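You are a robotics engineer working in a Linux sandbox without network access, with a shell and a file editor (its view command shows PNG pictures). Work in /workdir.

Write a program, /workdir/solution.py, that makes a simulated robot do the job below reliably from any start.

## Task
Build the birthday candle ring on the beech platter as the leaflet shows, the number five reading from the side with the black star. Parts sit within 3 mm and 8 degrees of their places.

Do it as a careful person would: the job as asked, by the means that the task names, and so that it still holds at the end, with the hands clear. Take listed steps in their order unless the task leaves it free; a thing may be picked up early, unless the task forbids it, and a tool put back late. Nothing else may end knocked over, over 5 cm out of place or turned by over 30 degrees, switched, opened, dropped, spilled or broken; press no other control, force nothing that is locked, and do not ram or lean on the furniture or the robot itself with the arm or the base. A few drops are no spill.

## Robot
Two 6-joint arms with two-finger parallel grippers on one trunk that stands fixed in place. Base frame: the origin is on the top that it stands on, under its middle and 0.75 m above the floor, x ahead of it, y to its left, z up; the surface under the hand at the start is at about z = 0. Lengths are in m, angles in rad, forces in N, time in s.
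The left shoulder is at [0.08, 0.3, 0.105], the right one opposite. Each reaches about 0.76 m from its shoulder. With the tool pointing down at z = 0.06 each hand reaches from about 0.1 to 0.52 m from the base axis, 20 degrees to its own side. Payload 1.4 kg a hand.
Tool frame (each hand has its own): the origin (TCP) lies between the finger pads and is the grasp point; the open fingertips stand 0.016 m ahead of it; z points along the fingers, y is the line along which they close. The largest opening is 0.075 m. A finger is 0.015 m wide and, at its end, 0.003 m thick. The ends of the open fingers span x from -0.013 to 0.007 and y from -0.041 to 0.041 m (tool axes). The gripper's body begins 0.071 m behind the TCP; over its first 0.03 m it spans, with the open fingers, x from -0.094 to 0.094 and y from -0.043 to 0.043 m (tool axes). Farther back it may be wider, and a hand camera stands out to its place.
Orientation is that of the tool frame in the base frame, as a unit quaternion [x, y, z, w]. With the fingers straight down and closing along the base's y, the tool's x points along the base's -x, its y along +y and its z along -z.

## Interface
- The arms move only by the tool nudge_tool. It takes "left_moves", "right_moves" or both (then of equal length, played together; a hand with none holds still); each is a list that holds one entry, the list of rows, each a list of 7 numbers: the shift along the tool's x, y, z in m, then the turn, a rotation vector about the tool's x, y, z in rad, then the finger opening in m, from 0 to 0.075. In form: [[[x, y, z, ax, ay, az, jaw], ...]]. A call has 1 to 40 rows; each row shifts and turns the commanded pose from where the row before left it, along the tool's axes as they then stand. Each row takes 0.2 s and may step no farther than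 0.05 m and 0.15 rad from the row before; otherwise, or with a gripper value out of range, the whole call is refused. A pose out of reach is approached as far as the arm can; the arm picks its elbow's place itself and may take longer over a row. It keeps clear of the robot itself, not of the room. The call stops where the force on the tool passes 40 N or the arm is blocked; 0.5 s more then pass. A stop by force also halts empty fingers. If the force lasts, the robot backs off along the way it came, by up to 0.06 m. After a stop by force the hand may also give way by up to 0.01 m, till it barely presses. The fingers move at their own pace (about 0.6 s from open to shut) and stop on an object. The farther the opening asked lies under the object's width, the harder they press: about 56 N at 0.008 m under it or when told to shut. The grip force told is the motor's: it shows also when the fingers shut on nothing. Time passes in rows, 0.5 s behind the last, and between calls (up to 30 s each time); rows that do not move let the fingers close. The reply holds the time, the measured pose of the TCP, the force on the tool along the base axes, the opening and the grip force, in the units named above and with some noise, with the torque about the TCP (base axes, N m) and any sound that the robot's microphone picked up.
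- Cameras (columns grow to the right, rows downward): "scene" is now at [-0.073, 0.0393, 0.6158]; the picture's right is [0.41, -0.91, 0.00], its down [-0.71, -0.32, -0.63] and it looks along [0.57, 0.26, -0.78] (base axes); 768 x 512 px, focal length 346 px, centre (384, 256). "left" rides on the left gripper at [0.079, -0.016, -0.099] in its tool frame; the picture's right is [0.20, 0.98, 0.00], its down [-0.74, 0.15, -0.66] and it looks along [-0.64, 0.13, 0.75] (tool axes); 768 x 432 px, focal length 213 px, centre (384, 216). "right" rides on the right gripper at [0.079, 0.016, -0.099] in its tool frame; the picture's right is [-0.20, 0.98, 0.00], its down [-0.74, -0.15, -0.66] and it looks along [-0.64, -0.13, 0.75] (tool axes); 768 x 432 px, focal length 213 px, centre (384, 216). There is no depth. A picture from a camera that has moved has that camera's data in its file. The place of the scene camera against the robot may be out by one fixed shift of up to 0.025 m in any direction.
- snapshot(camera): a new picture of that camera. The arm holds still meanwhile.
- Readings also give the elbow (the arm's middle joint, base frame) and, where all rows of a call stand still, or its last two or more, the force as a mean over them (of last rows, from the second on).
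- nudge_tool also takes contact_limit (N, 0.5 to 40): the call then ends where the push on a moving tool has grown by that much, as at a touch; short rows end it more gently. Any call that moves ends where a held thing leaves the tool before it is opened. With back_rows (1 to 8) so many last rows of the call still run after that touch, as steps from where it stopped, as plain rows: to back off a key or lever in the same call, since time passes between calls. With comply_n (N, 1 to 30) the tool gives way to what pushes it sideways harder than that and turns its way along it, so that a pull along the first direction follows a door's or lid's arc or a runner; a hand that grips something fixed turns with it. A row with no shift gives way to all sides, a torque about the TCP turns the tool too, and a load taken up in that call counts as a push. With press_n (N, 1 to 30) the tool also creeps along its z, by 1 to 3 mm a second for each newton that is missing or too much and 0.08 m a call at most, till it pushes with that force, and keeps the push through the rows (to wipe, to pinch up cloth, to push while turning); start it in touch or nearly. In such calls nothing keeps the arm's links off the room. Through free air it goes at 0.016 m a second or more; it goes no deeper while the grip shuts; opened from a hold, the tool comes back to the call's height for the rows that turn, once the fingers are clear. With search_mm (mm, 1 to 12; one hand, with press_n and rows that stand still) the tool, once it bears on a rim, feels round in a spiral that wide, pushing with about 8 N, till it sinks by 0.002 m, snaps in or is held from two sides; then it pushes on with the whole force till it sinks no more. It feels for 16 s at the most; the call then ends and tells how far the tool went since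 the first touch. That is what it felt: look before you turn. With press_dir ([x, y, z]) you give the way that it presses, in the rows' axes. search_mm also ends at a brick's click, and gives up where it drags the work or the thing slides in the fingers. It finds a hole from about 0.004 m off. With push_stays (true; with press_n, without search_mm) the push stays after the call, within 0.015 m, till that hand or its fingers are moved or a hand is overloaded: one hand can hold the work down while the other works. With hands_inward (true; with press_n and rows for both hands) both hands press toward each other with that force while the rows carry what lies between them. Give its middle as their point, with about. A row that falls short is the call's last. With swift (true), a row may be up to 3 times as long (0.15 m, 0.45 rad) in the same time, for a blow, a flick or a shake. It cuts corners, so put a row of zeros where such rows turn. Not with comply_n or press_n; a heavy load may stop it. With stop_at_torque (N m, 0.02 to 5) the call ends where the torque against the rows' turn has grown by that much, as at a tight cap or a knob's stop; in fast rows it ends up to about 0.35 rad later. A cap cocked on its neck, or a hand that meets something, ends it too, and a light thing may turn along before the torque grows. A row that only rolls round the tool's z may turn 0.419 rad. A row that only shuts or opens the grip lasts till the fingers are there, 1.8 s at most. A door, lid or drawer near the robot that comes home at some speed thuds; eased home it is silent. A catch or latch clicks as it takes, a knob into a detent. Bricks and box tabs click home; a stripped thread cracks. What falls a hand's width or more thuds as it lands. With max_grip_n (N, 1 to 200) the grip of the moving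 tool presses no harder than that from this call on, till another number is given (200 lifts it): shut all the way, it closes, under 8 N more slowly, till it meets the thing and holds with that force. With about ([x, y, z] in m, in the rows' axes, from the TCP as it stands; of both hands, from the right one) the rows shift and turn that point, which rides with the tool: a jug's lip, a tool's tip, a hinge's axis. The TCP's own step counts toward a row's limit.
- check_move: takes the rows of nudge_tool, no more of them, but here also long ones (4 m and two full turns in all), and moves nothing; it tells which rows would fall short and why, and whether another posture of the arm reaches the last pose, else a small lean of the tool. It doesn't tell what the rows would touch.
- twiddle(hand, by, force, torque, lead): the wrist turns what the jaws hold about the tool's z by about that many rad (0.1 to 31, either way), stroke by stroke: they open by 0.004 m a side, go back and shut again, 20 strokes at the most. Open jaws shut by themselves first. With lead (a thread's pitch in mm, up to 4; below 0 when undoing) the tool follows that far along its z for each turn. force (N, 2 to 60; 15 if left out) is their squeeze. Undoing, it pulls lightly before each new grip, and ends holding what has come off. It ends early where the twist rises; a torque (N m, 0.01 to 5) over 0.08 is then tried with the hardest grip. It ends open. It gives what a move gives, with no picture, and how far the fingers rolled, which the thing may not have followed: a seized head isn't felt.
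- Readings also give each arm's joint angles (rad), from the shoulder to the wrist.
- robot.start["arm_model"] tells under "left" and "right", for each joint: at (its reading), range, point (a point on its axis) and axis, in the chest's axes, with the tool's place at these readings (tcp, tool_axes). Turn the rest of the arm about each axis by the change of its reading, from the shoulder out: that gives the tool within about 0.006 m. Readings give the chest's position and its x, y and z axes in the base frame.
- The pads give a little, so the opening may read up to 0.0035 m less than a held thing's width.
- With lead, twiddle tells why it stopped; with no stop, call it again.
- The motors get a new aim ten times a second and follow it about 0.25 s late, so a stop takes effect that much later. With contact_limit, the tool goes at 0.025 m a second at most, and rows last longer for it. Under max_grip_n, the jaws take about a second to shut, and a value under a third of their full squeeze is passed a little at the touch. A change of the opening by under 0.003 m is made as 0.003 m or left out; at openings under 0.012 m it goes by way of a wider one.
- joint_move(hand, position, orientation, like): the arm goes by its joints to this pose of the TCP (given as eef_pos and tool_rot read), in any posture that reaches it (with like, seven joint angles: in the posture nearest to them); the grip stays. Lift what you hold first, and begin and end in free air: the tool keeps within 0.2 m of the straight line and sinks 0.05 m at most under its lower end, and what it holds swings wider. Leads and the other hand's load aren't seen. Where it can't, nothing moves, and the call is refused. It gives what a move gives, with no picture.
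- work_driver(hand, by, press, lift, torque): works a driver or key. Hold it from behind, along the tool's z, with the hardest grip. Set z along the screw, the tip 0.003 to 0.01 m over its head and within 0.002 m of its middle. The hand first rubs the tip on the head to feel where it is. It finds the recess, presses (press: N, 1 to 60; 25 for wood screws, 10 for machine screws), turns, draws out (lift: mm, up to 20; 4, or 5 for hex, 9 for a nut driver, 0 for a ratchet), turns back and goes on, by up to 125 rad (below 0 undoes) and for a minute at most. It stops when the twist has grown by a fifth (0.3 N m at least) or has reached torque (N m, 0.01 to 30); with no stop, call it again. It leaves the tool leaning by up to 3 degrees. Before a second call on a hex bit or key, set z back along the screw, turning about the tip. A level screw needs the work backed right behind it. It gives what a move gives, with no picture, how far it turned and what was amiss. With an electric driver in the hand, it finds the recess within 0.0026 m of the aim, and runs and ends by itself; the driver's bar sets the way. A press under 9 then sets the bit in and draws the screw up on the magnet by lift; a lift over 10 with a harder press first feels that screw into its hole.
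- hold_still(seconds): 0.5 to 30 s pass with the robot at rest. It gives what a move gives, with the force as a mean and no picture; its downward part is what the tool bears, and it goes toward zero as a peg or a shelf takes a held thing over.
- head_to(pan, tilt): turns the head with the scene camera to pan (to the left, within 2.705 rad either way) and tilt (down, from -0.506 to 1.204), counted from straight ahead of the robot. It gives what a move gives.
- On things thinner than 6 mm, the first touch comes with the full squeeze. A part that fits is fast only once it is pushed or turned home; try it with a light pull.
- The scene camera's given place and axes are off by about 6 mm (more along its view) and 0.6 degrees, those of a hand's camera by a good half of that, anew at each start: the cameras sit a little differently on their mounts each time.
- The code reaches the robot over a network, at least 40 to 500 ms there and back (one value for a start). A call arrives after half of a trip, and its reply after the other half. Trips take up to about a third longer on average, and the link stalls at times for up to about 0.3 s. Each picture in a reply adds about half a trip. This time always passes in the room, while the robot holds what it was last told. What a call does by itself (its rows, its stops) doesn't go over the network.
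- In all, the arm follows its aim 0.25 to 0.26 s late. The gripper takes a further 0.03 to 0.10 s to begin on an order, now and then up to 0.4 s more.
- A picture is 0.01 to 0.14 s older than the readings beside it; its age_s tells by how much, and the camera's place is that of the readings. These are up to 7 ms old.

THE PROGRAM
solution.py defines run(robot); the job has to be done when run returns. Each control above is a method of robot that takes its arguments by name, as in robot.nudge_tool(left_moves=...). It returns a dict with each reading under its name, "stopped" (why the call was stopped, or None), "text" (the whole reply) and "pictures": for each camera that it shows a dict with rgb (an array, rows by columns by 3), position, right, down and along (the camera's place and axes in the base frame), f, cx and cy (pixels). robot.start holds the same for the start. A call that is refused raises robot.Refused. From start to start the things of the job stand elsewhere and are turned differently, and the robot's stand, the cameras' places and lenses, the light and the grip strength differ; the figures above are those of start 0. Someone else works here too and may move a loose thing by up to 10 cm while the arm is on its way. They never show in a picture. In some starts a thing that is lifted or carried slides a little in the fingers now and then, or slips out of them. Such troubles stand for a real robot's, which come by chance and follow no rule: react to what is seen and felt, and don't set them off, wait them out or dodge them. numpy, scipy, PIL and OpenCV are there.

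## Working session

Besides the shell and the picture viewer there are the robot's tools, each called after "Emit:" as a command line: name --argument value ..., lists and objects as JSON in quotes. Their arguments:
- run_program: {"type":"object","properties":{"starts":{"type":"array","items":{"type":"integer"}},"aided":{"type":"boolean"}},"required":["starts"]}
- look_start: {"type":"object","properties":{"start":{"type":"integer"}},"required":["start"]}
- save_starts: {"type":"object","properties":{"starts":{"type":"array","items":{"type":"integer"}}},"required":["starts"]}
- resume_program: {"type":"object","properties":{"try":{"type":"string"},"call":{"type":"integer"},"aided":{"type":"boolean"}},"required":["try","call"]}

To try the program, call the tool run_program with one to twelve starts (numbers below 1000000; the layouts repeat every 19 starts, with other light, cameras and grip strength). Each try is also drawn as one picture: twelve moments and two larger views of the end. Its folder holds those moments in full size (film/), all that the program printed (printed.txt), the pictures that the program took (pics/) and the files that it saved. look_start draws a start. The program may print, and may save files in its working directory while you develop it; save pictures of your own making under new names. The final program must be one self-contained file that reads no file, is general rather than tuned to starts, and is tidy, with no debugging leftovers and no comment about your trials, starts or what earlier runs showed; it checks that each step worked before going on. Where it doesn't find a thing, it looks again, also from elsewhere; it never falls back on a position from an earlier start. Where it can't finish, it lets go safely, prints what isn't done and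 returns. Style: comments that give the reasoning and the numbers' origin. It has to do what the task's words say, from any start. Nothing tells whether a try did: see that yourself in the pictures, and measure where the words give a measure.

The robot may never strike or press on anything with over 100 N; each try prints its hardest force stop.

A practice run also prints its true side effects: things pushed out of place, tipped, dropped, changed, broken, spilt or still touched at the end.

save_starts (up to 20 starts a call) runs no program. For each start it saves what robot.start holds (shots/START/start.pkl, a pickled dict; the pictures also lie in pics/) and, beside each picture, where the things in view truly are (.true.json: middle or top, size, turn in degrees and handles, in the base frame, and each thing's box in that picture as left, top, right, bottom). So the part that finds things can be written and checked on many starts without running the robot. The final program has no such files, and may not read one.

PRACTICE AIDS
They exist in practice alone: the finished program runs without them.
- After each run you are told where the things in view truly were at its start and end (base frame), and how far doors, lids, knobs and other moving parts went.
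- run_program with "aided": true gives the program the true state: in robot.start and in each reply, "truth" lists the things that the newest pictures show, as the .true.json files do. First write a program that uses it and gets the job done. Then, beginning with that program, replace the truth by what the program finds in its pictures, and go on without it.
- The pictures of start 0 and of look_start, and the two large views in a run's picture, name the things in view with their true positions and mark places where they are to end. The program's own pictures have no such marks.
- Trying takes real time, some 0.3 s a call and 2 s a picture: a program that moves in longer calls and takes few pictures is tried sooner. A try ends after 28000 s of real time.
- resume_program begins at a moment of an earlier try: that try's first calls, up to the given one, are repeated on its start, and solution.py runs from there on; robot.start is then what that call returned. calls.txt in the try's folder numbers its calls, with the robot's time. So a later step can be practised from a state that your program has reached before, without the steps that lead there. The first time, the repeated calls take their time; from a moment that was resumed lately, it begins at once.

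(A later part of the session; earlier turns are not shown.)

```bash
cd /workdir; cat src/60_arm.py src/65_cell.py
```

```text
# ======================================================================================
# Moving an arm
# ======================================================================================

class Trouble(Exception):
    """A step didn't go as planned; the part is looked for and tried again.
    penalty: what it adds to the cost of working that way once more."""

    penalty = 1


class Contact(Trouble):
    def __init__(self):
        super().__init__("the hand met something")


class NoWay(Trouble):
    penalty = 20


FAR = 0.02              # more room than this is as good as any
TALLEST = 0.095         # a candle in its rack, with the wick
ROOM_ON_THE_WAY = 0.012  # the tool trails its command, which cuts corners by about this much
JOINT_SPARE = 0.05      # rad that plans keep from the limits, for corrections
STIFFNESS = 3 / MM       # newtons for each metre that the command lies below what the tool touches
TOUCH = 10              # N; lower contact limits are set off by the joints' friction
PARKED = {"left": np.array([1.6, -0.25, 1.5, 1.48, 0, 0]), "right": np.array([-1.6, -0.25, 1.5, 1.48, 0, 0])}


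class Arm:
    """Every move is reckoned from the pose that was last read. The command differs from that by no more
    than friction holds back (1 to 2 mm), so errors don't add up, whatever a stop has done to the command."""

    def __init__(self, cell, hand):
        self.cell, self.hand, self.calibration = cell, hand, Calibration(hand, np.eye(4))
        self.jaw, self.held, self.plan, self.grip = OPEN, None, None, None   # grip: the held part's pose in the tool's frame
        self.trim = np.zeros(6)   # what the last picture showed beyond the calibration; holds nearby only
        self.target, self.mishaps = np.eye(4), []   # the tool's pose for the work at hand; (such poses, penalty) that failed
        self.q, self.pictures, self.cast, self.squeezing = np.zeros(6), 0, np.zeros(2), False

    def read_joints(self, q):
        """The arm stays behind while the swing motor crosses its backlash."""
        self.calibration.slack = np.clip(self.calibration.slack - (q[0] - self.q[0]), -BACKLASH, BACKLASH)
        self.q = q

    def read(self, reply):
        self.read_joints(joints_for(self.hand, read_pose(reply, self.hand)))
        self.gap, self.force = reply[self.hand + "_finger_gap"], np.array(reply[self.hand + "_contact_force"])

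    @property
    def other(self):
        return self.cell.arms[self is self.cell.arms[0]]

    @property
    def tool(self):
        return nudged(self.calibration.frames(self.q)[-1], self.trim)

    def joints(self, T):
        return self.calibration.joints(T)

    def balls(self, q, jaw, load=None):
        """The links' balls and the hand's, with those of a load (given in the tool's frame), at joint angles q."""
        frames, hand = self.calibration.frames(q), hand_balls(self.hand, jaw)
        links = [moved_balls(frame, balls) for frame, balls in zip(frames, LINK_BALLS)]
        return links, moved_balls(frames[-1], hand if load is None else np.r_[load, hand])

    def load(self):
        if self.held:
            points = apply(self.grip, self.held.kind.skin[::12])
            return np.c_[points, np.full(len(points), 1 * MM)]

    def clearance(self, q, jaw, bodies, load=None, other=None):
        """The room that is left at each row of joint angles; other: the other arm's joint angles."""
        links, hand = self.balls(q, jaw, load)
        moving = np.concatenate([links[2], links[3], hand], 1)
        coarse = np.concatenate([hand[:, :-len(PALM_BALLS) - 1:10], hand[:, -len(PALM_BALLS) - 1:]], 1)
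        others, other_hand = self.other.balls(self.other.q if other is None else other, self.other.jaw)
        others = np.vstack([*others, other_hand[::10], other_hand[-len(PALM_BALLS) - 1:]])
        return np.min([self.cell.clearance(moving, bodies),
                       pair_clearance(coarse, np.concatenate(links[:2], 1)) + 0.002,
                       pair_clearance(np.concatenate([*links[1:], coarse], 1), others) - 0.013], axis=0)

    def send(self, poses, **options):
        """Runs through poses as the robot reads them, from where the tool is. Returns why it stopped, if it did."""
        rows = rows_along([tool_pose(self.hand, self.q), *poses], 0 if self.squeezing else self.jaw)
        for k in range(0, len(rows), 40):
            reply = self.cell.call("nudge_tool", **{self.hand + "_moves": [rows[k:k + 40]]}, **options)
            if self.held and self.gap < self.jaw - 5 * MM:   # the pads give by up to 3.5 mm
                part, self.held = self.held, None
                self.cell.lose(part)
                raise Trouble(f"the {part.kind.name} has slipped out")
            if reply["stopped"]:
                return reply["stopped"]

    def stay(self, rows, **options):
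        return self.send([tool_pose(self.hand, self.q)] * rows, **options)

    def shut(self, force):
        self.squeezing = True
        self.stay(3, max_grip_n=force)

    def open(self, opening):
        self.held, self.squeezing, self.jaw = None, False, min(opening, OPEN)
        self.stay(2)

    def press(self, force, rows, **options):
        """Goes straight down, by 3 mm a row or more, until the tool bears on something with this force."""
        below = tool_pose(self.hand, self.joints(nudged(shifted(self.tool, -0.01 * UP), -self.trim)))
        way = unit((inv(tool_pose(self.hand, self.q)) @ below)[:3, 3])
        self.stay(rows, press_n=force, press_dir=[float(v) for v in way], **options)

    def ease(self, force):
        """Takes back a push of this force."""
        self.slide(shifted(self.tool, force / STIFFNESS * UP))

    def slide(self, T, pace=0.012, **options):
        """Straight to the true pose T, at `pace` metres a row."""
        goal = self.joints(nudged(T, -self.trim))
        if joint_room(goal) < 0.005:
            raise Trouble("out of reach")
        swing = goal[0] - self.q[0]
        if abs(swing) > 0.0005:   # less is 0.2 mm at the tool, and not worth crossing the backlash for
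            goal[0] += self.calibration.slack + BACKLASH * np.sign(swing)
        return self.send(straight(tool_pose(self.hand, self.q), tool_pose(self.hand, goal), pace, 0.08)[1:], **options)

    def feel(self, T):
        """Straight to T, but no farther than a touch. With the arm stretched, friction alone may set off the
        stop, so a stop is tried again with a higher limit. A free move ends up to 3 mm off."""
        for limit in (TOUCH, 1.5 * TOUCH, 1.5 * TOUCH, 1.5 * TOUCH):
            before = self.tool
            stopped = self.slide(T, 0.005, contact_limit=limit)
            if not stopped or size(step_to(before, self.tool)[:3]) < 1.5 * MM and limit > TOUCH:
                break
        if size(step_to(self.tool, T)[:3]) > (2 if stopped else 6) * MM:
            raise Contact()

    def miss(self, T, points):
        """How far the points (in the tool's frame) are from where they would be with the tool at T; height counts less."""
        return size((apply(T, points) - apply(self.tool, points)) * (1, 1, 0.3)).max()

    def settle(self, T, within, points=np.zeros((1, 3))):
        """Brings the tool to T. The joints stick and slip, so full corrections of under 1.5 mm would hunt about the goal."""
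        for _ in range(6):
            miss, step = self.miss(T, points), step_to(self.tool, T)
            if miss < within and size(step[3:]) < 0.8 * DEG:
                return
            if self.slide(nudged(self.tool, step * (1 if miss > 1.5 * MM else 0.7))) or self.force[2] > 1.5 * TOUCH:
                raise Contact()

    def raised(self, q, lift):
        """Joint angles with the TCP higher up. Where the joints need it, the hand tips about the TCP, in the
        arm's plane, and comes in toward the shoulder."""
        if not lift:
            return q
        tips, inward = np.mgrid[-20 * DEG:70 * DEG:2.5 * DEG, 0:0.09:0.004].reshape(2, -1)
        tool, plane = tool_pose(self.hand, q), turn(2, q[0])
        up = joints_for(self.hand, pose(tool[:3, 3] + lift * UP - inward[:, None] * plane[:, 0],
                                        plane @ turn(1, -tips) @ plane.T @ tool[:3, :3]))
        lack = np.maximum(JOINT_SPARE - joint_room(up), 0)
        return up[np.argmin(lack / 0.001 + np.abs(tips) / (30 * DEG) + inward / 0.01)]

    def path(self, stops, pace):
        """Joint angles on straight lines between the stops, close enough for rows of nudge_tool."""
        legs = []
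        for a, b in zip(stops, stops[1:]):
            poses = tool_pose(self.hand, np.linspace(a, b, 9))
            steps = np.array([step_to(A, B) for A, B in zip(poses, poses[1:])])
            count = 8 * max(size(steps[:, :3]).max() / pace, size(steps[:, 3:]).max() / (4 * pace))
            legs.append(np.linspace(a, b, int(count) + 2)[1:])
        return np.vstack(legs)

    def is_barred(self, path):
        """Whether the robot would halt on these joint angles to keep the arm off its own body."""
        poses = tool_pose(self.hand, path[np.linspace(0, len(path) - 1, min(len(path), 40)).round().astype(int)])
        rows = rows_along([tool_pose(self.hand, self.q), *poses], self.jaw)
        return "robot's body" in self.cell.robot.check_move(**{self.hand + "_moves": [rows]})["text"]

    def routes(self, goal):
        """Stops on free ways to the goal: arcs, the lowest first, and then detours by random postures."""
        bodies, load, rng = self.cell.obstacles(), self.load(), np.random.default_rng(0)
        ends = self.clearance(np.array([self.q, goal]), self.jaw, bodies, load) - 1 * MM
        heights = (0, 0.025, 0.05, 0.08, 0.12)
        lifts = sorted(((a, b) for a in heights for b in heights),   # tight ends are best left and reached steeply
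                       key=lambda pair: sum(pair) + 0.06 * np.sum((ends < ROOM_ON_THE_WAY) & (np.array(pair) == 0)))
        tips = self.calibration.frames(np.array([self.q, goal]))[-1][:, :3, 3]
        if not self.held and size((tips[0] - tips[1])[:2]) > 0.04:   # things may have been moved: over them all is safest
            lifts.insert(0, np.maximum(TALLEST + 0.03 - tips[:, 2], 0))
        for k in range(len(lifts) + 120):
            a, b = lifts[k] if k < len(lifts) else rng.uniform(0, 0.1, 2)
            vias = [self.raised(self.q, a), self.raised(goal, b)]
            if k >= len(lifts):
                middle = (self.q + goal + PARKED[self.hand] * (0, 2, 2, 2, 0, 0)) / (2, 4, 4, 4, 4, 2)
                vias.insert(1, self.raised(np.clip(middle + rng.normal(0, 0.3, 6), JOINT_MIN, JOINT_MAX), 0.01))
            stops = [self.q, *vias, goal]
            path = self.path(stops, 0.012)
            tips = tool_pose(self.hand, path)[:, :3, 3]
            # Next to the ends there may be little room, but it has to grow on the way.
            needed = np.minimum(ends[0] + 0.12 * size(tips - tips[0]), ends[1] + 0.12 * size(tips - tips[-1]))
            if (self.clearance(path, self.jaw, bodies, load) >= np.minimum(needed, ROOM_ON_THE_WAY)).all():
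                yield stops

    def travel(self, goal, *onward):
        """To the joint angles `goal`, by a way on which the robot also lets the arm go onward."""
        for stops in islice(self.routes(goal), 8):
            if not self.is_barred(self.path([*stops, *onward], 0.024)):
                break
        else:
            raise NoWay(f"there is no free way for the {self.hand} arm")
        if np.abs(goal - self.q).max() > 0.02:
            self.trim = np.zeros(6)
            stopped = self.send(tool_pose(self.hand, self.path(stops, 0.024)))
            miss = step_to(tool_pose(self.hand, self.q), tool_pose(self.hand, goal))
            if stopped or size(miss[:3]) > 0.015 or size(miss[3:]) > 5 * DEG:
                raise NoWay(f"the {self.hand} arm didn't get there ({stopped})")

    def rise(self):
        """Takes the fingertips, or what they hold, straight up to above all loose parts."""
        lift = min(TALLEST + 0.012 - self.balls(self.q, self.jaw, self.load())[1][:, 2].min(), 0.1)
        if lift > 0.005:
            self.send(tool_pose(self.hand, self.path([self.raised(self.q, h) for h in np.linspace(0, lift, 5)], 0.01)))


# ======================================================================================
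# The workplace: what is known of it, and looking at it
# ======================================================================================

# The back of a chair stands beyond the board's left end. Until they are found, the leaflet counts as a wall
# behind the board and the dish as a block along its right end.
CHAIR = Body(Shape([Prism(box(-330, 500, 425, 800), 0, 140)], spacing=0.05), np.eye(4))
UNSEEN_LEAFLET = Body(LEAFLET, level(0.17, -0.05))
UNSEEN_DISH = Body(Shape([Prism(box(-120, 400, -800, -360), 0, 70)], spacing=0.05), np.eye(4))
ARM_NOISE = np.linalg.inv(trust_of(0.8, 0.3))   # what the calibration leaves unexplained from pose to pose
# Where parts may lie: on and around the board.
GROUND = np.mgrid[-0.28:0.2:0.04, -0.38:0.4:0.04, 0.02:0.03].reshape(3, -1).T


def board_in(view):
    """The board's pose, but for a half turn: the wood-coloured rectangle in a top view made from the picture."""
    cell, corner = 0.005, np.array([-0.2, -0.8])
    ground = np.concatenate([np.stack(np.mgrid[:200, :380], -1) * cell + corner, np.full((200, 380, 1), BOARD_TOP * MM)], -1)
    red, green, blue = np.moveaxis(np.log(view.sample(view.rgb, view.project(ground)) + 4.0), -1, 0)
    seen = view.shows(ground.reshape(-1, 3)).reshape(red.shape)
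    warm, yellow = (c - np.median(c[seen]) for c in (red - green, green - blue))   # most of the room is grey
    wood = (warm > 0.05) & (warm < 0.4) & (yellow > 0.2) & (yellow < 0.9)
    votes, best = (np.where(wood, 1.0, -0.5) * seen).astype(np.float32), None
    offsets = np.stack(np.mgrid[-80:81, -80:81], -1) * cell
    half, middle = (BOARD.shape.high - BOARD.shape.low)[:2] / 2, BOARD.shape.middle * (1, 1, 0)
    for yaw in np.arange(-90, 90, 2) * DEG:
        outside = (np.abs(offsets @ turn(2, yaw)[:2, :2]) - half).max(-1)
        scores = cv2.filter2D(votes, -1, np.where(outside < 0, 1.0, -1.0 * (outside < 0.03)), borderType=cv2.BORDER_CONSTANT)
        if best is None or scores.max() > best[0]:
            best = scores.max(), corner + cell * np.array(np.unravel_index(scores.argmax(), scores.shape)), yaw
    return [level(*best[1], 0, best[2] + half_turn) @ pose(-middle) for half_turn in (0, np.pi)]


class Cell:
    def __init__(self, robot):
        self.robot, self.base = robot, np.eye(4)   # base: the robot's place as the head's camera tells it
        self.arms = [Arm(self, hand) for hand in HANDS]
        self.platter = Body(PLATTER, np.eye(4))
        self.places, self.parts, self.lost = leaflet_steps(self.platter), [], []
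        self.floor = TALLEST   # while parts are being looked for, the hands stay above them all
        self.leaflet, self.dish, self.working = UNSEEN_LEAFLET, UNSEEN_DISH, None
        self.rng = np.random.default_rng(0)
        for arm in self.arms:
            arm.read(robot.start)

    def handicap(self, arm):
        """Changing arms takes time, and more so the first time."""
        return 0 if arm is self.working else 0.5 if arm.pictures else 1.5

    def call(self, control, **arguments):
        reply = getattr(self.robot, control)(**arguments)
        for arm in self.arms:
            arm.read(reply)
            if arm.held:
                arm.held.pose = arm.tool @ arm.grip
        return reply

    def bodies(self):
        return [BOARD, self.platter, *self.parts]

    def obstacles(self, *without):
        held = [arm.held for arm in self.arms]
        fixed = [BOARD, self.platter, CHAIR, self.dish, self.leaflet, Body(TRUNK, self.base)]
        return [body for body in fixed + self.parts if body not in without and body not in held]

    def clearance(self, balls, bodies):
        """The room left by each of a stack of sets of balls."""
        centres, radii = balls[..., :3].reshape(-1, 3), balls[..., 3].ravel()
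        room = np.minimum(centres[:, 2] - radii - self.floor, FAR)
        for body in bodies:
            corners = apply(body.pose, np.array(np.meshgrid(*zip(body.shape.low, body.shape.high))).reshape(3, -1).T)
            near = np.flatnonzero(centres[:, 2] - radii < corners[:, 2].max() + FAR)
            for axis in (1, 0):
                beyond = np.abs(centres[near, axis] - corners[:, axis].mean()) - np.ptp(corners[:, axis]) / 2
                near = near[beyond < radii[near] + FAR]
            if len(near):
                room[near] = np.minimum(room[near], body.distance(centres[near], radii[near].max() + FAR) - radii[near])
        return room.reshape(balls.shape[:-1]).min(-1)

    def robot_balls(self, looking=None):
        """What hides things from the head's camera, or from that of the arm `looking`."""
        balls = []
        for arm in self.arms:
            links, hand = arm.balls(arm.q, arm.gap)
            balls += links[:3] if arm is looking else [*links, hand[::6] + (0, 0, 0, 0.004), hand[-len(PALM_BALLS) - 1:]]
        return np.vstack(balls)

    def locate(self, view, covariance, good_enough):
        """Locates the view's camera. Loose parts are less well known than the board and what is built on it,
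        so they serve only where little else is seen."""
        bodies, marks = self.bodies(), [BOARD, *self.riders(self.platter)]
        if sum(len(view.edges_of(mark, bodies, 3)[0]) for mark in marks) < 300:
            marks = [body for body in bodies if all(body is not arm.held for arm in self.arms)]
        return locate_camera(view, marks, bodies, covariance, good_enough)

    def find_kit(self):
        """Folds both arms away from the table, then finds the board with the head's camera, turning the head if need be."""
        for arm in self.arms:
            folded = PARKED[arm.hand] * (0, 1, 1, 1, 1, 1)
            arm.send(tool_pose(arm.hand, arm.path([arm.q, folded, PARKED[arm.hand]], 0.024)))
        for pan in (None, 0.0, 0.8, -0.8):
            if pan is not None:
                self.call("head_to", pan=pan, tilt=1.0)
            picture = self.robot.snapshot(camera="scene")["pictures"]["scene"]
            camera, balls, found = camera_of(picture), self.robot_balls(), []
            for board in board_in(View(picture, camera, balls)):
                view = View(picture, inv(board) @ camera, moved_balls(inv(board), balls))
                found.append((self.locate(view, np.linalg.inv(trust_of(12, 1)), 0.6), view))
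            fit, view = max(found, key=lambda pair: pair[0].support)
            if fit.support > 0.53 and fit.count > 300:
                self.base = view.camera @ inv(camera)
                for arm in self.arms:
                    arm.calibration = Calibration(arm.hand, self.base)
                self.working = min(self.arms, key=lambda arm: size(apply(self.base, ARM_BASE[arm.hand])))
                return
        raise Trouble("the board with the platter isn't to be seen")

    def look_from_head(self):
        picture = self.robot.snapshot(camera="scene")["pictures"]["scene"]
        view = View(picture, self.base @ camera_of(picture), self.robot_balls())
        view.located = self.locate(view, np.linalg.inv(trust_of(12, 0.8)), 0.6).support > 0.45
        view.colours = Colours(view, self.bodies(), np.zeros(2))
        return view

    def look(self, arm):
        """A picture from the arm's camera, with that camera located. It trims the arm's pose and calibration,
        and parts that it shows to be gone are struck off."""
        picture = self.robot.snapshot(camera=arm.hand)["pictures"][arm.hand]
        calibration = arm.calibration
        arm.read_joints(joints_for(arm.hand, camera_of(picture) @ inv(MOUNT[arm.hand])))
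        expected, rates = calibration.expect(lambda: calibration.camera(arm.q))
        view = View(picture, expected, self.robot_balls(arm), calibration.mount(), arm.gap)
        known, covariance = arm.pictures > 2, rates @ calibration.covariance @ rates.T + 4 * ARM_NOISE
        fit = self.locate(view, covariance, 0.5 if known else 0.65)
        view.located = fit.support > 0.4 and fit.count > (150 if known else 300)
        if view.located:
            calibration.learn(expected, rates, fit.pose, ARM_NOISE + 9 * np.linalg.inv(fit.information + np.eye(6)))
            arm.pictures += 1
            if known:
                arm.trim = step_to(calibration.frames(arm.q)[-1], view.camera @ inv(calibration.mount()))
        else:
            view.camera = arm.tool @ calibration.mount()
        if arm.held:
            arm.held.pose = arm.tool @ arm.grip
        view.mount, view.colours = calibration.mount(), Colours(view, self.bodies(), arm.cast)
        arm.cast = view.colours.cast
        for part in [part for part in self.parts if view.located and part is not arm.held]:
            sight, paint = presence(part, view, self.bodies())
            if sight > 0.5 and paint < 0.15 and fit_part(part, [view], self.bodies(), SEATED, FINE).support < 0.25:
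                self.lose(part)
        return view

    def riders(self, body):
        """The body and all that has been put on it."""
        above = [place.part for place in self.places if place.part and place.on.part is body]
        return [body] + [rider for part in above for rider in self.riders(part)]

    def track(self, body, views, *searches):
        """Fits the platter, a quarter or a cup, with what stands on it; if the fit is good, moves them all and
        returns True. searches: (shift in mm that is to be expected, reaches); a later one has to fit clearly better."""
        group = self.riders(body)
        sights = [(view, *view.edges_of(member, self.bodies())) for view in views for member in group]
        fits = [Fit(sights, body.pose, body.pose, trust_of((shift, shift, 0.02), (0.02, 0.02, shift / 2)), reaches)
                for shift, reaches in searches]
        fit = fits[np.argmax([fit.support - 0.05 * k for k, fit in enumerate(fits)])]
        if fit.support > 0.35:
            move = level(*fit.pose[:2, 3], body.pose[2, 3], yaw_of(fit.pose)) @ np.linalg.inv(body.pose)
            for member in group:
                member.pose = move @ member.pose
        return fit.support > 0.35

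    def track_platter(self, views):
        return self.track(self.platter, views, (1, (3,) + FINE), (10, COARSE + FINE))

    def lose(self, part):
        """Strikes off a part whose pose is no longer known, and what stood on it."""
        if part in self.parts:
            self.parts.remove(part)
            self.lost.append(part)
        for rider in self.riders(part)[1:]:
            self.lose(rider)
        if part.place:
            part.place.part = part.place = None

    def learn_mount(self, arm, views):
        """The fingers' outlines show how the camera sits on the hand."""
        nominal, calibration = MOUNT[arm.hand], arm.calibration
        sights = [(View({"rgb": v.rgb, "f": v.f, "cx": v.centre[0] + 0.5, "cy": v.centre[1] + 0.5}, nominal),
                   *finger_edges(nominal, v.gap)) for v in views]
        fit = Fit(sights, nominal, nominal, trust_of(3, 0.3) * len(views), (6, 5, 4, 3) + FINE)
        if fit.support > 0.4:
            expected, rates = calibration.expect(calibration.mount)
            noise = np.linalg.inv(fit.information / len(views) + np.eye(6)) + np.linalg.inv(trust_of(0.2, 0.03))
            calibration.learn(expected, rates, nominal @ inv(fit.pose) @ nominal, noise)

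    def look_at(self, arm, points, weights, earlier):
        """Takes the arm to where its camera sees the most of the weighted points, from near by, from another
        side than the earlier views and with enough of the kit in the picture to locate it, and looks."""
        q = self.rng.uniform((-2, -0.9, 0.9, 0.5, -0.7, -1.9), (2, 1.0, 2.6, 1.48, 0.7, 1.9), (6000, 6))
        tools = arm.calibration.frames(q)[-1]
        lowest = 0.11 if arm.pictures > 2 else 0.14   # uncalibrated, the tool may be 25 mm off
        usable = (tools[:, 2, 3] > lowest) & (tools[:, 2, 3] < 0.22) & (tilt_of(tools) > 130 * DEG)
        q, cameras = q[usable], tools[usable] @ MOUNT[arm.hand]

        def worth(points):
            """1 for a point seen steeply from 0.25 m or less, falling off beyond; 0 behind the hand or outside."""
            x, y, z = np.moveaxis(apply(inv(cameras), points), -1, 0)
            seen = (np.abs(x) < 1.5 * z) & (np.abs(y) < 0.9 * z) & ((y < -0.25 * z) | (np.abs(x) > 0.85 * z))
            distance = size(np.stack([x, y, z], -1))
            return seen * np.minimum(0.25 / distance, 1) ** 2 * np.minimum(1.25 * cameras[:, 2, 3:] / distance, 1)

        kit = worth(np.r_[BOARD.shape.points, PLATTER.points][::60]).mean(1)
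        merit = worth(points) @ weights * np.minimum(kit / 0.3, 1) ** 2 * (1 - 0.05 * np.abs(q - arm.q).max(1))
        for view in earlier:
            merit *= 1 - 0.6 * np.exp(-(size(cameras[:, :3, 3] - view.eye) / 0.1) ** 2)
        q = q[np.argsort(-merit)[:150]]
        for goal in q[arm.clearance(q, arm.jaw, self.obstacles(), arm.load()) > 0.015][:3]:
            try:
                arm.travel(goal)
                return self.look(arm)
            except Trouble:
                continue
        raise Trouble("no place to look from")

    def look_round(self, arm, weights, count):
        """Located views of the ground; its weights fall where it has been seen well."""
        views = []
        while sum(view.located for view in views) < count and len(views) < count + 3:
            views.append(self.look_at(arm, GROUND, weights, views))
            weights *= 1 - 0.8 * views[-1].shows(GROUND) * sharpness(views[-1], GROUND)
        return [view for view in views if view.located]

    def turn_to(self, arm, weights=None):
        """Parks the other arm. If this one hasn't worked yet, it is calibrated by looking round; returns those views."""
        if arm is not self.working:
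            self.working.travel(PARKED[self.working.hand])
            self.working = arm
        if arm.pictures > 3:
            return []
        arm.jaw = OPEN
        views = self.look_round(arm, np.ones(len(GROUND)) if weights is None else weights, 5)
        if len(views) < 4:
            raise Trouble(f"the {arm.hand} camera can't make out the board")
        self.learn_mount(arm, views)
        return views

    def missing(self):
        kinds = [place.kind for place in self.places]
        for part in self.parts:
            kinds.remove(part.kind)
        return kinds

    def search(self):
        """Looks round, first where parts were last seen and then wherever little has been seen, until all are found."""
        self.working.rise()
        self.floor, votes = TALLEST, Votes({kind.paint for kind in self.missing()})
        weights = 0.1 + np.max([size(GROUND - part.middle) < 0.13 for part in self.lost] + [0 * GROUND[:, 0]], 0)
        try:
            for attempt in range(5):
                arm = self.working
                if attempt:
                    arm = max(self.arms, key=lambda arm: weights @ np.exp(-size(GROUND - apply(self.base, ARM_BASE[arm.hand])) / 0.2))
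                views = self.turn_to(arm, weights) + self.look_round(arm, weights, 3) + [self.look_from_head()]
                for view in views:
                    if view.located:
                        votes.add(view)
                self.track_platter(votes.views)
                if self.leaflet is UNSEEN_LEAFLET:
                    self.leaflet = find_leaflet(votes.views) or UNSEEN_LEAFLET
                if self.dish is UNSEEN_DISH:
                    self.dish = find_dish(votes.views) or UNSEEN_DISH
                for kind in dict.fromkeys(self.missing()):
                    if kind.paint in votes.sums:
                        self.find(kind, votes)
                if not any(kind.paint in votes.sums for kind in self.missing()):
                    break
        finally:
            self.floor, self.lost = 0, []

    def find(self, kind, votes):
        places = [place for place in self.places if place.kind is kind and place.is_open]
        seats = [(place.pose, 0.5) for place in places if self.lost] + [(seat, 0.35) for seat in kind.seats if kind.turns > 2]
        for part in votes.find(kind, self.missing().count(kind), self.bodies(), seats):
            self.parts.append(part)
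            for place in places:
                if place.takes(part.pose):
                    place.part, part.place = part, place
```

```bash
cd /workdir; cat src/70_planning.py; cat src/50_calibration.py src/90_run.py
```

```text
# ======================================================================================
# Choosing a grasp: one hold on the part has to suit both where it lies and where it goes.
# Costs are in rough units of risk; 1 is about that of working with the hand tipped by 45 degrees.
# ======================================================================================

# Where on the pads the part is taken (tool x and z, mm) and what that costs: deeper holds better.
PAD_SPOTS = ((-3, 3, 0), (-2, 8.5, 0.15), (0, 11.5, 0.4), (1, 13.5, 1.0))
PLAY = 11 * MM        # the fingers open this much wider than the part, some five times the aim's error
REGRASP_COST = 3.0
# Shares of the safety margins that a plan may use up if there is no other, and that a move may use up once begun.
MORE_SLACK, LAST_SLACK = 0.5, 1.0


class Holds:
    """All holds on a kind of part, as poses of the tool in the part's frame."""

    def __init__(self, kind):
        rows = [(pose(np.array(point) * MM, frame @ turn(2, side) @ turn(1, angle) @ FINGERS_DOWN) @ pose((-x * MM, 0, -z * MM)),
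                 (x * MM, 0, z * MM), width * MM, cost + spot_cost)
                for point, frame, width, cost in kind.grips for side in ((0, np.pi) if kind.turns == 1 else (0,))
                for angle in np.arange(-180, 180, 7.5) * DEG for x, z, spot_cost in PAD_SPOTS]
        self.kind = kind
        self.tools, self.spots, self.widths, self.costs = (np.array(column) for column in zip(*rows))


def way_out(tools, kind, T):
    """The shift that takes the open fingers off a part at T: up, but in the plane of the pads."""
    across = tools[..., :3, 1]
    way = unit(UP - across * across[..., 2:])
    tips = apply(tools, np.array([(FINGER_FRONT, 0, 15.9), (-4.7, 0, 15.9)]) * MM)[..., 2].min(-1)
    return way * np.maximum(apply(T, kind.skin)[:, 2].max() + 8 * MM - tips, 25 * MM)[..., None]


def tool_costs(arm, tools, jaw, kind, T, bodies, slack):
    """The cost of working on the part at T with the tool at each of the poses; inf where it can't be done.
    slack: the share of the safety margins that may be used up."""
    tilts = np.pi - tilt_of(tools)
    costs = np.where(tilts < (70 + 8 * slack) * DEG, (tilts / (45 * DEG)) ** 2, np.inf)
    k = np.flatnonzero(costs < np.inf)
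    out = way_out(tools[k], kind, T)
    q = np.array([arm.joints(shifted(tools[k], share * out)) for share in (0, 0.5, 1)])
    room = arm.calibration.room(q).min(0)
    # Joints that are nearly in line or near a limit follow small corrections badly.
    costs[k] += np.where(room > JOINT_SPARE * (1 - 0.8 * slack), np.maximum(1 - room / 0.25, 0) ** 2 + 0.3 * q[0, :, 4] ** 2, np.inf)
    for mishap, penalty in arm.mishaps:   # another try had better be made another way
        alike = np.einsum("nij,ij->n", tools[k, :3, :3], mishap[:3, :3]) > 1 + 2 * np.cos(20 * DEG)
        costs[k] += penalty * (alike & (size(tools[k, :3, 3] - mishap[:3, 3]) < 0.03))
    q, k = q[:, costs[k] < np.inf], k[costs[k] < np.inf]
    for stage in range(3):
        if len(k):
            gap = arm.clearance(q[stage], jaw, bodies + [Body(kind.shape, T)] * (stage == 0), other=PARKED[arm.other.hand])
            free = gap > -2.5 * MM * slack
            costs[k] += np.where(free, np.maximum(1 - gap / (4 * MM), 0) ** 2 * (1.5 if stage == 0 else 0.5), np.inf)
            q, k = q[:, free], k[free]
    return costs


def hold_costs(arm, holds, T, bodies, wanted, slack):
    """For each wanted hold, the least cost over the part's symmetries, and the part's pose that has it."""
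    poses = T @ holds.kind.spins
    costs = np.full((len(holds.tools), len(poses)), np.inf)
    for width in np.unique(holds.widths[wanted]):
        k = wanted & (holds.widths == width)
        tools = (poses @ holds.tools[k, None]).reshape(-1, 4, 4)
        costs[k] = tool_costs(arm, tools, width + PLAY, holds.kind, T, bodies, slack).reshape(-1, len(poses))
    return costs.min(1), poses[costs.argmin(1)]


class Plan:
    """With this arm and hold, the part is taken at the pose `start` and put down in the place."""

    def __init__(self, cost, part, arm, holds, k, start, place):
        self.cost, self.part, self.arm, self.start, self.place = cost, part, arm, start, place
        self.hold, self.spot, self.width = holds.tools[k], holds.spots[k], holds.widths[k]


def resting_place(kind, T):
    """The pose T as a place; it is as deep as the rack's hole, if it lies in one."""
    racked = any(size((T - seat)[:3, 3]) < 3 * MM for seat in kind.seats)
    depth = height_map(T[None, :3, 3] + (0.009, 0, 0), [BOARD], 0)[0] / MM - BOARD_TOP if racked else 0
    return Place("rack" if racked else "top", kind, T, depth)


def resting_places(cell, part, bodies):
    """Where a part may be put down to be taken anew, with what that costs: its rack, or free stretches of the top."""
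    kind, places = part.kind, []
    yaws = np.arange(0, 360 / kind.turns, 45) * DEG
    for seat in kind.seats:
        if is_free(kind, seat[None], bodies)[0] and len(places) < 4:
            places += [(0.5, resting_place(kind, seat @ level(yaw=yaw))) for yaw in ((0, np.pi) if kind is FIVE else yaws)]
    spots = np.mgrid[-0.24:0.12:0.01, -0.32:0.33:0.01, 0:1].reshape(3, -1).T
    ring = np.insert(circle(1)[::3], 2, 0, axis=1) * (size((kind.shape.high - kind.shape.low)[:2]) / 2 + 0.008)
    heights = height_map((spots[:, None] + np.r_[ring, ring / 2]).reshape(-1, 3), [BOARD], 0).reshape(len(spots), -1)
    spots[:, 2] = heights[:, 0]
    spots = spots[(np.ptp(heights, axis=1) == 0) & (heights[:, 0] <= BOARD_TOP * MM)]
    room = np.min([body.distance(spots + 0.012 * UP, 0.15) for body in bodies if body is not BOARD], 0) - size(ring[0])
    for arm in cell.arms * 2 * (kind is not CANDLE):   # a candle would topple or roll
        reach = size((spots - apply(cell.base, ARM_BASE[arm.hand]))[:, :2])
        merit = np.where(room > 0.005, np.minimum(room, 0.04) - 0.25 * np.abs(reach - 0.33), -np.inf)
        if len(spots) and merit.max() > -0.05:
            spot = spots[merit.argmax()]
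            room = np.minimum(room, size(spots - spot) - 0.08)
            for k, rest in enumerate(kind.rests):
                places += [(0 if kind in QUARTERS else 1 + (k > 0), resting_place(kind, level(*spot, yaw) @ rest))
                           for yaw in (yaws if abs(rest[2, 2]) > 0.99 else np.arange(0, 360, 45) * DEG)]
    return places


def plan_move(cell, part, place, bodies, detours=True, slack=0.0):
    """The first move of the cheapest way that brings the part to the place (None: to any resting
    place), if need be by way of up to three resting places. None if there is no way."""
    holds, arms = Holds(part.kind), cell.arms
    base = np.array([holds.costs + cell.handicap(arm) for arm in arms])

    def costs_at(T, wanted):
        return [np.array(column) for column in zip(*(hold_costs(arm, holds, T, bodies, k, slack) for arm, k in zip(arms, wanted)))]

    def plan(costs, target):
        a, k = np.unravel_index(costs.argmin(), costs.shape)
        return Plan(costs[a, k], part, arms[a], holds, k, starts[a, k], target)

    everywhere = base < np.inf
    taking, starts = costs_at(part.pose, everywhere)
    if taking.min() == np.inf:
        return None
    plans = [plan(base + taking + costs_at(place.pose, taking < np.inf)[0], place)] if place else []
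    if not place or detours and plans[0].cost > base.min() + 2 * REGRASP_COST:
        ending = costs_at(place.pose, everywhere)[0] if place else None
        rests = [(cost + REGRASP_COST, rest) for cost, rest in resting_places(cell, part, bodies)
                 if size(step_to(rest.pose, part.pose) * (1, 1, 1, 0.05, 0.05, 0.05)) > 0.02]
        # One resting place needs only the holds that suit the start or the end, which is much quicker.
        for wanted in ((taking < np.inf) | (ending < np.inf), everywhere) if place else (taking < np.inf,):
            there = [costs_at(rest.pose, wanted)[0] for _, rest in rests]
            onward = [cost + ((base + costs + ending).min() if place else 0) for (cost, _), costs in zip(rests, there)]
            for _ in range(2 * (wanted is everywhere)):
                onward = [min(best, cost + min((base + costs + other).min() + more for other, more in zip(there, onward)))
                          for (cost, _), costs, best in zip(rests, there, onward)]
            plans += [plan(base + taking + costs + more, rest) for costs, more, (_, rest) in zip(there, onward, rests)]
            if any(plan.cost < np.inf for plan in plans):
                break
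    return min((plan for plan in plans if plan.cost < np.inf), key=lambda plan: plan.cost, default=None)


# ======================================================================================
# Calibration. The motors' readings are off by a fixed angle in each joint and by a sag
# that grows with the joint's load, and each camera sits a little off on its mount. Every
# picture of the kit shows where the camera truly is, and a Kalman filter learns the rest.
# ======================================================================================

LINK_MASSES = [(1, 1.4, (0, 0, 0.13)), (2, 1.0, (0, 0, 0.13)), (3, 0.45, (0, 0, -0.05)), (4, 0.4, (0, 0, 0)),
               (5, 0.7, (0, 0, -0.07))]   # frame, kg, centre: rough, as the filter scales the sag anyway


BACKLASH = 0.003   # rad either way, in the swing joint: the only long lever that gravity doesn't hold to one side


def joint_loads(hand, q):
    """The torque (N m) of gravity about each joint."""
    frames, loads = arm_frames(hand, q), np.zeros(np.shape(q))
    for link, mass, centre in LINK_MASSES:
        point = frames[link][..., :3, :3] @ centre + frames[link][..., :3, 3]
        for joint in range(1, min(link, 4) + 1):
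            lever, axis = point - frames[joint][..., :3, 3], frames[joint][..., :3, 0 if joint == 4 else 1]
            loads[..., joint] += 9.81 * mass * (lever[..., 0] * axis[..., 1] - lever[..., 1] * axis[..., 0])
    return loads


class Calibration:
    """State: the step of the arm's base from its first estimate in the kit's frame, six joint offsets,
    six sags (rad for each N m) and the step of the camera from its nominal mount."""

    def __init__(self, hand, base):
        sag = np.array([0, 0.05, 0.13, 0.5, 0.6, 0]) * DEG
        self.hand, self.first_base, self.state = hand, level(*base[:2, 3], 0, yaw_of(base)), np.r_[np.zeros(12), sag, np.zeros(6)]
        self.slack = 0.0   # where the swing joint stands within its backlash
        # Standard deviations after the data sheet: wrists off by some degrees, cameras by some mm.
        self.covariance = np.diag(np.r_[15 * MM, 15 * MM, 4 * MM, np.array([0.5, 0.7, 1, 0.7, 0.7, 0.7, 3, 3, 3]) * DEG,
                                        0.6 * sag + 1e-6, [3.5 * MM] * 3, [0.3 * DEG] * 3] ** 2)

    def base(self):
        return nudged(self.first_base, self.state[:6])

    def mount(self):
        return nudged(MOUNT[self.hand], self.state[18:])

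    def joint_errors(self, q):
        return self.state[6:12] + self.state[12:18] * joint_loads(self.hand, q) + (self.slack, 0, 0, 0, 0, 0)

    def frames(self, q):
        """Where links and tool truly are, in the kit's frame, when the joints read q."""
        base = self.base()
        return [base @ frame for frame in arm_frames(self.hand, q + self.joint_errors(q))]

    def joints(self, T):
        """The readings at which the tool truly is at T."""
        true = joints_for(self.hand, inv(self.base()) @ T)
        return true - self.joint_errors(true - self.state[6:12])

    def room(self, q):
        """The limits hold for the readings and for the true angles alike."""
        return np.minimum(joint_room(q), joint_room(q + self.joint_errors(q)) + 0.03)

    def camera(self, q):
        return self.frames(q)[-1] @ self.mount()

    def expect(self, model):
        """A pose that follows from the state, and its steps for each unit of the state."""
        now, state, columns = model(), self.state, []
        for change in np.eye(len(state)) * 1e-5:
            self.state = state + change
            columns.append(step_to(now, model()) / 1e-5)
        self.state = state
        return now, np.array(columns).T

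    def learn(self, expected, rates, measured, noise):
        gain = self.covariance @ rates.T @ np.linalg.inv(rates @ self.covariance @ rates.T + noise)
        self.state = self.state + gain @ step_to(expected, measured)
        self.covariance = self.covariance - gain @ rates @ self.covariance


def run(robot):
    cell = Cell(robot)
    try:
        build(cell)
        cell.working.travel(PARKED[cell.working.hand])
    except (Trouble, robot.Refused) as trouble:
        print("stopped:", trouble)
    undone = [place.name for place in cell.places if not place.part]
    print("not done: " + ", ".join(undone) if undone else "the ring is built")
```

```bash
cd /workdir; cat src/80_handling.py
```

```text
# ======================================================================================
# Taking a part and putting it in. Part, hole and fingers are measured in one picture from
# close by, so that the errors of the camera's own pose drop out.
# ======================================================================================

GRIP_FORCE, WAX_GRIP_FORCE = 60, 35   # N: a hard grip keeps a tall part from pivoting; wax gets less
SEEK_FORCE, SEAT_FORCE, FIRM_FORCE = 7, 14, 27   # N: to find the hole, to seat a part, for a tight fit (up to 25 N)
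HOVER = 1.5 * MM      # over the rim: so low that the way down adds little error
CARRY_HEIGHT = 0.025  # over a part's seat: clear of the deepest hole (16 mm) and of a neighbouring quarter (18 mm)


def measure(cell, part, view):
    """Fits a loose part anew. If it isn't where it was, it is struck off."""
    if part in cell.parts:
        others, best = [body for body in cell.bodies() if body is not part], None
        for T in either_end(part.kind, part.pose):
            for reaches in ((3, 2.5), (8, 6, 4, 3)):
                trial = Part(part.kind, T)
                support = refit(trial, [view], others, reaches).support
                if best is None or support > best[0] + 0.1:   # it takes a clearly better fit to overturn what is known
                    best = support, trial
        if best[0] > 0.45 or best[0] > 0.25 and presence(best[1], view, others)[1] > 0.4:
            part.pose = best[1].pose
            return
        cell.lose(part)
    raise Trouble(f"the {part.kind.name} isn't where it was")


def in_axes(R, shift, turning):
    """trust_of for standard deviations that are given in the axes R."""
    both = np.kron(np.eye(2), R)
    return both @ trust_of(shift, turning) @ both.T


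def set_grip(arm, T):
    arm.held.pose, arm.grip = T, inv(arm.tool) @ T


def fit_held(cell, arm, view, shift, pivot, reaches, standing=False):
    """Fits the held part. The flat pads centre it and square it; it can only shift between them
    (by about `shift` mm) and pivot about their closing line (by about `pivot` degrees)."""
    spot, hold = pose(arm.plan.spot), arm.plan.hold
    free = step_to(spot, arm.grip @ hold @ spot) * (1, 0, 1, 0, 1, 0)
    centre = arm.tool @ nudged(spot, free)
    pinched = Part(arm.held.kind, centre @ inv(hold @ spot))
    points, directions = view.edges_of(pinched, [body for body in cell.bodies() if body is not arm.held], 1.5)
    trust = in_axes(arm.tool[:3, :3], (shift, 0.3, shift), (0.4, pivot, 0.4))
    trust[2, 2] += standing / (0.2 * MM) ** 2
    # Neighbouring edge points err alike, so a picture is worth about 25 of them.
    fit = Fit([(view, points, directions)], centre, centre, trust * max(len(points) / 25, 1), reaches)
    fit.pose = fit.pose @ inv(hold @ spot)
    return fit


def measure_held(cell, arm, view, standing=False):
    """One camera tells distance badly. So the grip is measured well only while the part stands at a known
    height; in the air it is merely trimmed, unless the part has clearly slid between the pads."""
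    fit = fit_held(cell, arm, view, *((1, 1, (3,) + FINE) if standing else (0.2, 0.3, FINE[1:])), standing)
    slid = fit_held(cell, arm, view, 8, 20, COARSE + FINE, standing)
    if slid.support > fit.support + 0.12:
        fit = slid
    if fit.support > 0.25:
        set_grip(arm, fit.pose)


def measure_carrier(cell, place, view):
    """Fits the platter, and then the quarter or cup that the part goes into."""
    if place.on is None:
        return
    if not cell.track_platter([view]):
        raise Trouble("the platter isn't where it was")
    if place.on.part is None:
        raise Trouble(f"the {place.on.name} isn't in its place")
    if place.on.part is not cell.platter:
        cell.track(place.on.part, [view], (0.5, FINE[1:]))


def grasp(cell, plan, tool):
    """Goes down from over the part to this pose of the tool, closes, and measures how the part sits in the hand."""
    arm, part, start = plan.arm, plan.part, plan.part.pose
    arm.settle(shifted(tool, way_out(tool, part.kind, start)), 1.5 * MM)
    arm.feel(tool)
    arm.settle(tool, 0.8 * MM)
    arm.shut(WAX_GRIP_FORCE if part.kind is CANDLE else GRIP_FORCE)
    if not -4.5 * MM < arm.gap - plan.width < 2.5 * MM:
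        arm.open(plan.width + PLAY)
        arm.slide(shifted(tool, way_out(tool, part.kind, start)))
        raise Trouble(f"the fingers didn't close on the {part.kind.name} as they should")
    arm.held, arm.plan, arm.jaw = part, plan, plan.width
    set_grip(arm, start)
    view = cell.look(arm)
    set_grip(arm, start)   # anew, as the picture has told better where the tool is
    measure_held(cell, arm, view, standing=True)


def take(cell, plan):
    arm, part, kind = plan.arm, plan.part, plan.part.kind
    cell.turn_to(arm)
    part.pose, arm.jaw, arm.target = plan.start, plan.width + PLAY, plan.start @ plan.hold
    arm.travel(arm.joints(shifted(arm.target, way_out(arm.target, kind, part.pose))), arm.joints(arm.target))
    measure(cell, part, cell.look(arm))
    moved, tool = step_to(plan.start, part.pose), part.pose @ plan.hold
    if cell.lost or size(moved[:3]) > 6 * MM or size(moved[3:]) > 10 * DEG or \
            tool_costs(arm, tool[None], arm.jaw, kind, part.pose, cell.obstacles(part), LAST_SLACK)[0] == np.inf:
        raise Trouble("things lie otherwise than they seemed")
    plan.start = part.pose
    grasp(cell, plan, tool)
    if arm.slide(shifted(arm.tool, CARRY_HEIGHT * UP), 0.006):
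        raise Trouble(f"the {kind.name} doesn't come up")


def best_spin(cell, arm, place):
    """The cost and pose of the held part's best way to stand in the place, with the grip as it truly is."""
    poses = place.pose @ place.kind.spins
    costs = tool_costs(arm, poses @ inv(arm.grip), arm.jaw + PLAY, place.kind, poses[0], cell.obstacles(), LAST_SLACK)
    return costs.min(), poses[costs.argmin()]


def seen_pose(cell, part, guesses, views, least_support):
    """Where the pictures show a part that should stand in its hole at one of the guesses; None if they
    don't, or show it upside down."""
    others, trust = [body for body in cell.bodies() if body is not part], trust_of((0.3, 0.3, 3), (1, 1, 4))
    fits = [max((fit_part(Part(part.kind, T), views, others, trust, (4, 3) + FINE) for T in poses), key=lambda fit: fit.support)
            for poses in zip(*(either_end(part.kind, T) for T in guesses))]
    if fits[0].support > max(least_support, fits[-1].support - 0.03):
        floor = min(T[2, 3] for T in guesses)   # it can't be lower than that, though one picture may make it seem so
        return shifted(fits[0].pose, max(floor - fits[0].pose[2, 3], 0) * UP)


class Insertion:
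    """Puts the held part in a place."""

    def __init__(self, cell, arm, place):
        self.cell, self.arm, self.place, self.part, self.spin = cell, arm, place, arm.held, None

    @property
    def home(self):
        return self.place.kind.alike(self.place.pose, self.spin)

    @property
    def height(self):
        return self.part.pose[2, 3] - self.home[2, 3]

    def tool_at(self, height, aside=np.zeros(3)):
        return shifted(self.home, height * UP + aside) @ inv(self.arm.grip)

    def feet(self):
        """The two ends of what has to go in, in the tool's frame."""
        half = self.part.shape.high[1] / 2 * (self.part.kind.turns == 1)
        return apply(self.arm.grip, np.array([(0, half, 0), (0, -half, 0)]))

    def look(self):
        view = self.cell.look(self.arm)
        measure_held(self.cell, self.arm, view)
        measure_carrier(self.cell, self.place, view)

    def approach(self):
        """To just over the rim, by way of a stop higher up that shows whether the part has slid on the way.
        A quarter comes down 4 mm outside its place, as there are only 2 mm between it and its neighbours."""
        arm = self.arm
        aside = self.place.pose[:3, 0] * 4 * MM * (self.place.kind in QUARTERS and self.place.depth > 0)
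        for _ in range(3):
            cost, self.spin = best_spin(self.cell, arm, self.place)
            if cost == np.inf:
                raise Trouble(f"the {self.part.kind.name} can't be put down as it is held")
            arm.target = self.tool_at(0)
            arm.travel(arm.joints(self.tool_at(CARRY_HEIGHT, aside)), arm.joints(arm.target))
            grip = arm.grip
            self.look()
            slid = step_to(grip, arm.grip)
            if size(slid[:3]) < 2 * MM and size(slid[3:]) < 3 * DEG:
                break
        arm.settle(self.tool_at(CARRY_HEIGHT, aside), 1 * MM, self.feet())
        arm.feel(self.tool_at(self.place.depth + 2 * HOVER, aside))

    def aim(self, aside):
        """Moves and looks in turn until the picture shows the foot over the hole, which has about 0.4 mm of
        play. A small move is good to about as much."""
        for _ in range(3):
            self.arm.settle(self.tool_at(self.place.depth + HOVER, aside), 0.35 * MM, self.feet())
            self.look()
            if self.arm.miss(self.tool_at(self.height, aside), self.feet()) < (0.55 if self.place.depth else 2) * MM:
                return

    @property
    def has_entered(self):
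        """A foot that is thought to be up to 3 mm in may still stand on the rim."""
        return self.height < max(self.place.depth - 4 * MM, 2.5 * MM)

    def sink(self, force):
        """Presses down until the part sinks no more."""
        for _ in range(4):
            before = self.height
            self.arm.press(force, 6)
            if self.height < 0 or before - self.height < 0.7 * MM:
                return

    def learn_from_rim(self):
        """While the foot stands on the rim, its height is known. That settles what one camera tells badly,
        the distance: the part is shifted along the line of sight to that height and fitted there."""
        arm, small = self.arm, self.part.kind not in QUARTERS   # perspective does this for the big quarters
        view = self.cell.look(arm)
        measure_carrier(self.cell, self.place, view)
        if small:
            sight = self.part.pose[:3, 3] - view.eye
            set_grip(arm, shifted(self.part.pose, sight * np.clip(self.place.depth - self.height, -4 * MM, 4 * MM) / sight[2]))
        measure_held(self.cell, arm, view, standing=small)

    def drive_home(self):
        """Presses harder on a part that has entered, and returns that force. The wrist is soft, so a tipped
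        hand also pushes sideways: it presses no harder than needed."""
        tipped, force = tilt_of(self.arm.tool) < 155 * DEG, SEEK_FORCE
        for harder in (SEAT_FORCE,) if tipped else (SEAT_FORCE, FIRM_FORCE):
            if self.height > 1 * MM or force == SEEK_FORCE and not tipped:
                force = harder
                self.sink(force)
        return force

    def push(self, insist):
        """Presses down, gently until the part has entered; returns whether it has.
        insist: with a good aim, press harder on the rim as well."""
        force = SEEK_FORCE
        self.sink(force)
        if self.place.depth and not self.has_entered:
            self.learn_from_rim()
            if insist and self.arm.miss(self.tool_at(self.height), self.feet()) < 0.6 * MM:
                force = SEAT_FORCE
                self.sink(force)
        if self.place.depth and self.has_entered:
            force = max(force, self.drive_home())
        self.arm.ease(force)
        return self.has_entered and self.arm.miss(self.tool_at(self.height), self.feet()) < 5 * MM   # else it slid off

    def lift_to(self, height):
        self.arm.slide(shifted(self.arm.tool, (height - self.height) * UP), 0.004)

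    def run(self):
        over_hole = False
        for attempt in range(10):
            try:
                if not over_hole:
                    self.approach()
                # If true aim doesn't do it, the aim goes round the hole in a widening spiral.
                self.aim(0.4 * MM * np.sqrt(max(attempt - 2, 0)) * turn(2, 2.4 * attempt)[:, 0])
            except Contact:
                if attempt > 2:
                    raise
                over_hole = False
                self.lift_to(CARRY_HEIGHT + 5 * MM)
                continue
            if self.push(attempt > 2) or not self.place.depth:
                return self.release()
            over_hole = not self.has_entered
            self.lift_to(self.place.depth + HOVER if over_hole else CARRY_HEIGHT)
        raise Trouble(f"the {self.part.kind.name} doesn't go in")

    def release(self):
        """Lets go, draws back and sees whether the part stands in the place; if that isn't sure, it is struck
        off. A part that has jammed half way squares itself when let go, and is taken again and pressed home."""
        cell, arm, place, part = self.cell, self.arm, self.place, self.part
        try:
            for attempt in range(3):
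                proud = self.height if self.height > 2 * MM else 0
                arm.open(arm.jaw + PLAY)
                part.pose = self.home
                arm.slide(shifted(arm.tool, way_out(arm.tool, part.kind, shifted(part.pose, proud * UP))), 0.008)
                view = cell.look(arm)
                if place not in cell.places:
                    return measure(cell, part, view)
                measure_carrier(cell, place, view)
                part.pose = self.home
                # From close by, a seated part has a support of 0.6 or more; chance likenesses stay under 0.5.
                seen = seen_pose(cell, part, [shifted(self.home, h * UP) for h in {0, proud / 2, proud}], [view], 0.5)
                if part not in cell.parts or seen is None:
                    break
                if place.takes(seen):
                    part.pose = fit_part(part, [view], cell.bodies(), trust_of((0.7, 0.7, 0.1), (0.2, 0.2, 3)), FINE).pose
                    place.part, part.place = part, place
                    return
                if attempt == 2 or seen[2, 3] < self.home[2, 3] + 1.5 * MM:
                    break
                part.pose = seen
                grasp(cell, arm.plan, seen @ inv(arm.grip))
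                self.sink(SEEK_FORCE)
                arm.ease(self.drive_home())
            raise Trouble("it isn't seen to stand as it should")
        except Trouble:
            if not arm.held:
                cell.lose(part)
            raise


def let_go(cell, arm):
    """Frees a hand after trouble: a held part goes back to where it was or to another resting place,
    and failing that is set down just where it is."""
    part = arm.held
    if part:
        places = [(0, resting_place(part.kind, arm.plan.start))] + resting_places(cell, part, cell.obstacles())
        for _, place in sorted(((cost + best_spin(cell, arm, place)[0], place) for cost, place in places), key=lambda p: p[0])[:3]:
            if arm.held:
                with suppress(Trouble):
                    arm.rise()
                    Insertion(cell, arm, place).run()
    if arm.held:
        with suppress(Trouble):
            arm.press(SEEK_FORCE, 30)
            arm.ease(SEEK_FORCE)
        cell.lose(part)
    if arm.squeezing:
        arm.open(arm.jaw + PLAY)
    arm.rise()


# ======================================================================================
# The job
# ======================================================================================

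def cheapest(cell, parts, place, without=(), **options):
    plans = [plan_move(cell, part, place, cell.obstacles(part, *without), **options) for part in parts]
    return min((plan for plan in plans if plan), key=lambda plan: plan.cost, default=None)


def choose(cell, place):
    """The next move toward filling the place: of the handiest part of its kind, or of a part that is in the way."""
    loose = [part for part in cell.parts if not part.place]
    skin = apply(place.pose, place.kind.skin)
    blocking = [part for part in loose if part.distance(skin, 0.01).min() < 2 * MM]
    fitting = [part for part in loose if part.kind is place.kind and all(other is part for other in blocking)]
    plan = cheapest(cell, fitting, place, detours=False)
    if not plan or plan.cost > 2 * REGRASP_COST + 1:
        plan = cheapest(cell, fitting, place) or cheapest(cell, fitting, place, slack=MORE_SLACK)
    if not plan and not blocking:   # the fewest of the nearest parts without which there would be a way
        ends = [place.pose[:3, 3]] + [part.middle for part in fitting]
        near = sorted((part for part in loose if part not in fitting), key=lambda part: size(ends - part.middle).min())
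        blocking = next((near[:count][::-1] for count in (1, 2, 3, 4)
                         if cheapest(cell, fitting, place, near[:count], slack=MORE_SLACK)), [])
    for part in blocking:
        plan = plan or cheapest(cell, [part], None) or cheapest(cell, [part], None, slack=MORE_SLACK)
    if not plan:
        for part in fitting + blocking:   # they may lie otherwise than they seem
            cell.lose(part)
        raise Trouble(f"the hands can't get at the {place.kind.name}")
    return plan


def fill(cell, place):
    """One attempt at one move toward filling the place."""
    cell.working.target = np.eye(4)
    try:
        if cell.lost or not any(part.kind is place.kind and not part.place for part in cell.parts):
            return cell.search()
        plan = choose(cell, place)
        take(cell, plan)
        Insertion(cell, plan.arm, plan.place).run()
    except Trouble as trouble:
        print(f"{place.name}: {trouble}")
        cell.working.mishaps.append((cell.working.target, trouble.penalty))
        let_go(cell, cell.working)


def inspect(cell):
    """Looks at the finished ring from three sides and strikes off what isn't seen in its place."""
    cell.working.rise()
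    views = cell.look_round(cell.working, 1.0 * (size((GROUND - cell.platter.middle)[:, :2]) < 0.12), 3)
    if not cell.track_platter(views):
        raise Trouble("the ring can't be checked")
    for place in cell.places:
        if place.part:
            seen = seen_pose(cell, place.part, [place.part.pose], views, 0.35)
            if seen is None or not place.takes(seen):
                cell.lose(place.part)


def build(cell):
    """Fills the places in their order, going back to any whose part has come out again."""
    attempts = {place: 0 for place in cell.places}
    cell.find_kit()
    while True:
        if all(place.part for place in cell.places):
            inspect(cell)
        place = next((place for place in cell.places if not place.part), None)
        if place is None or attempts[place] == 12:
            return
        attempts[place] += 1
        fill(cell, place)
```

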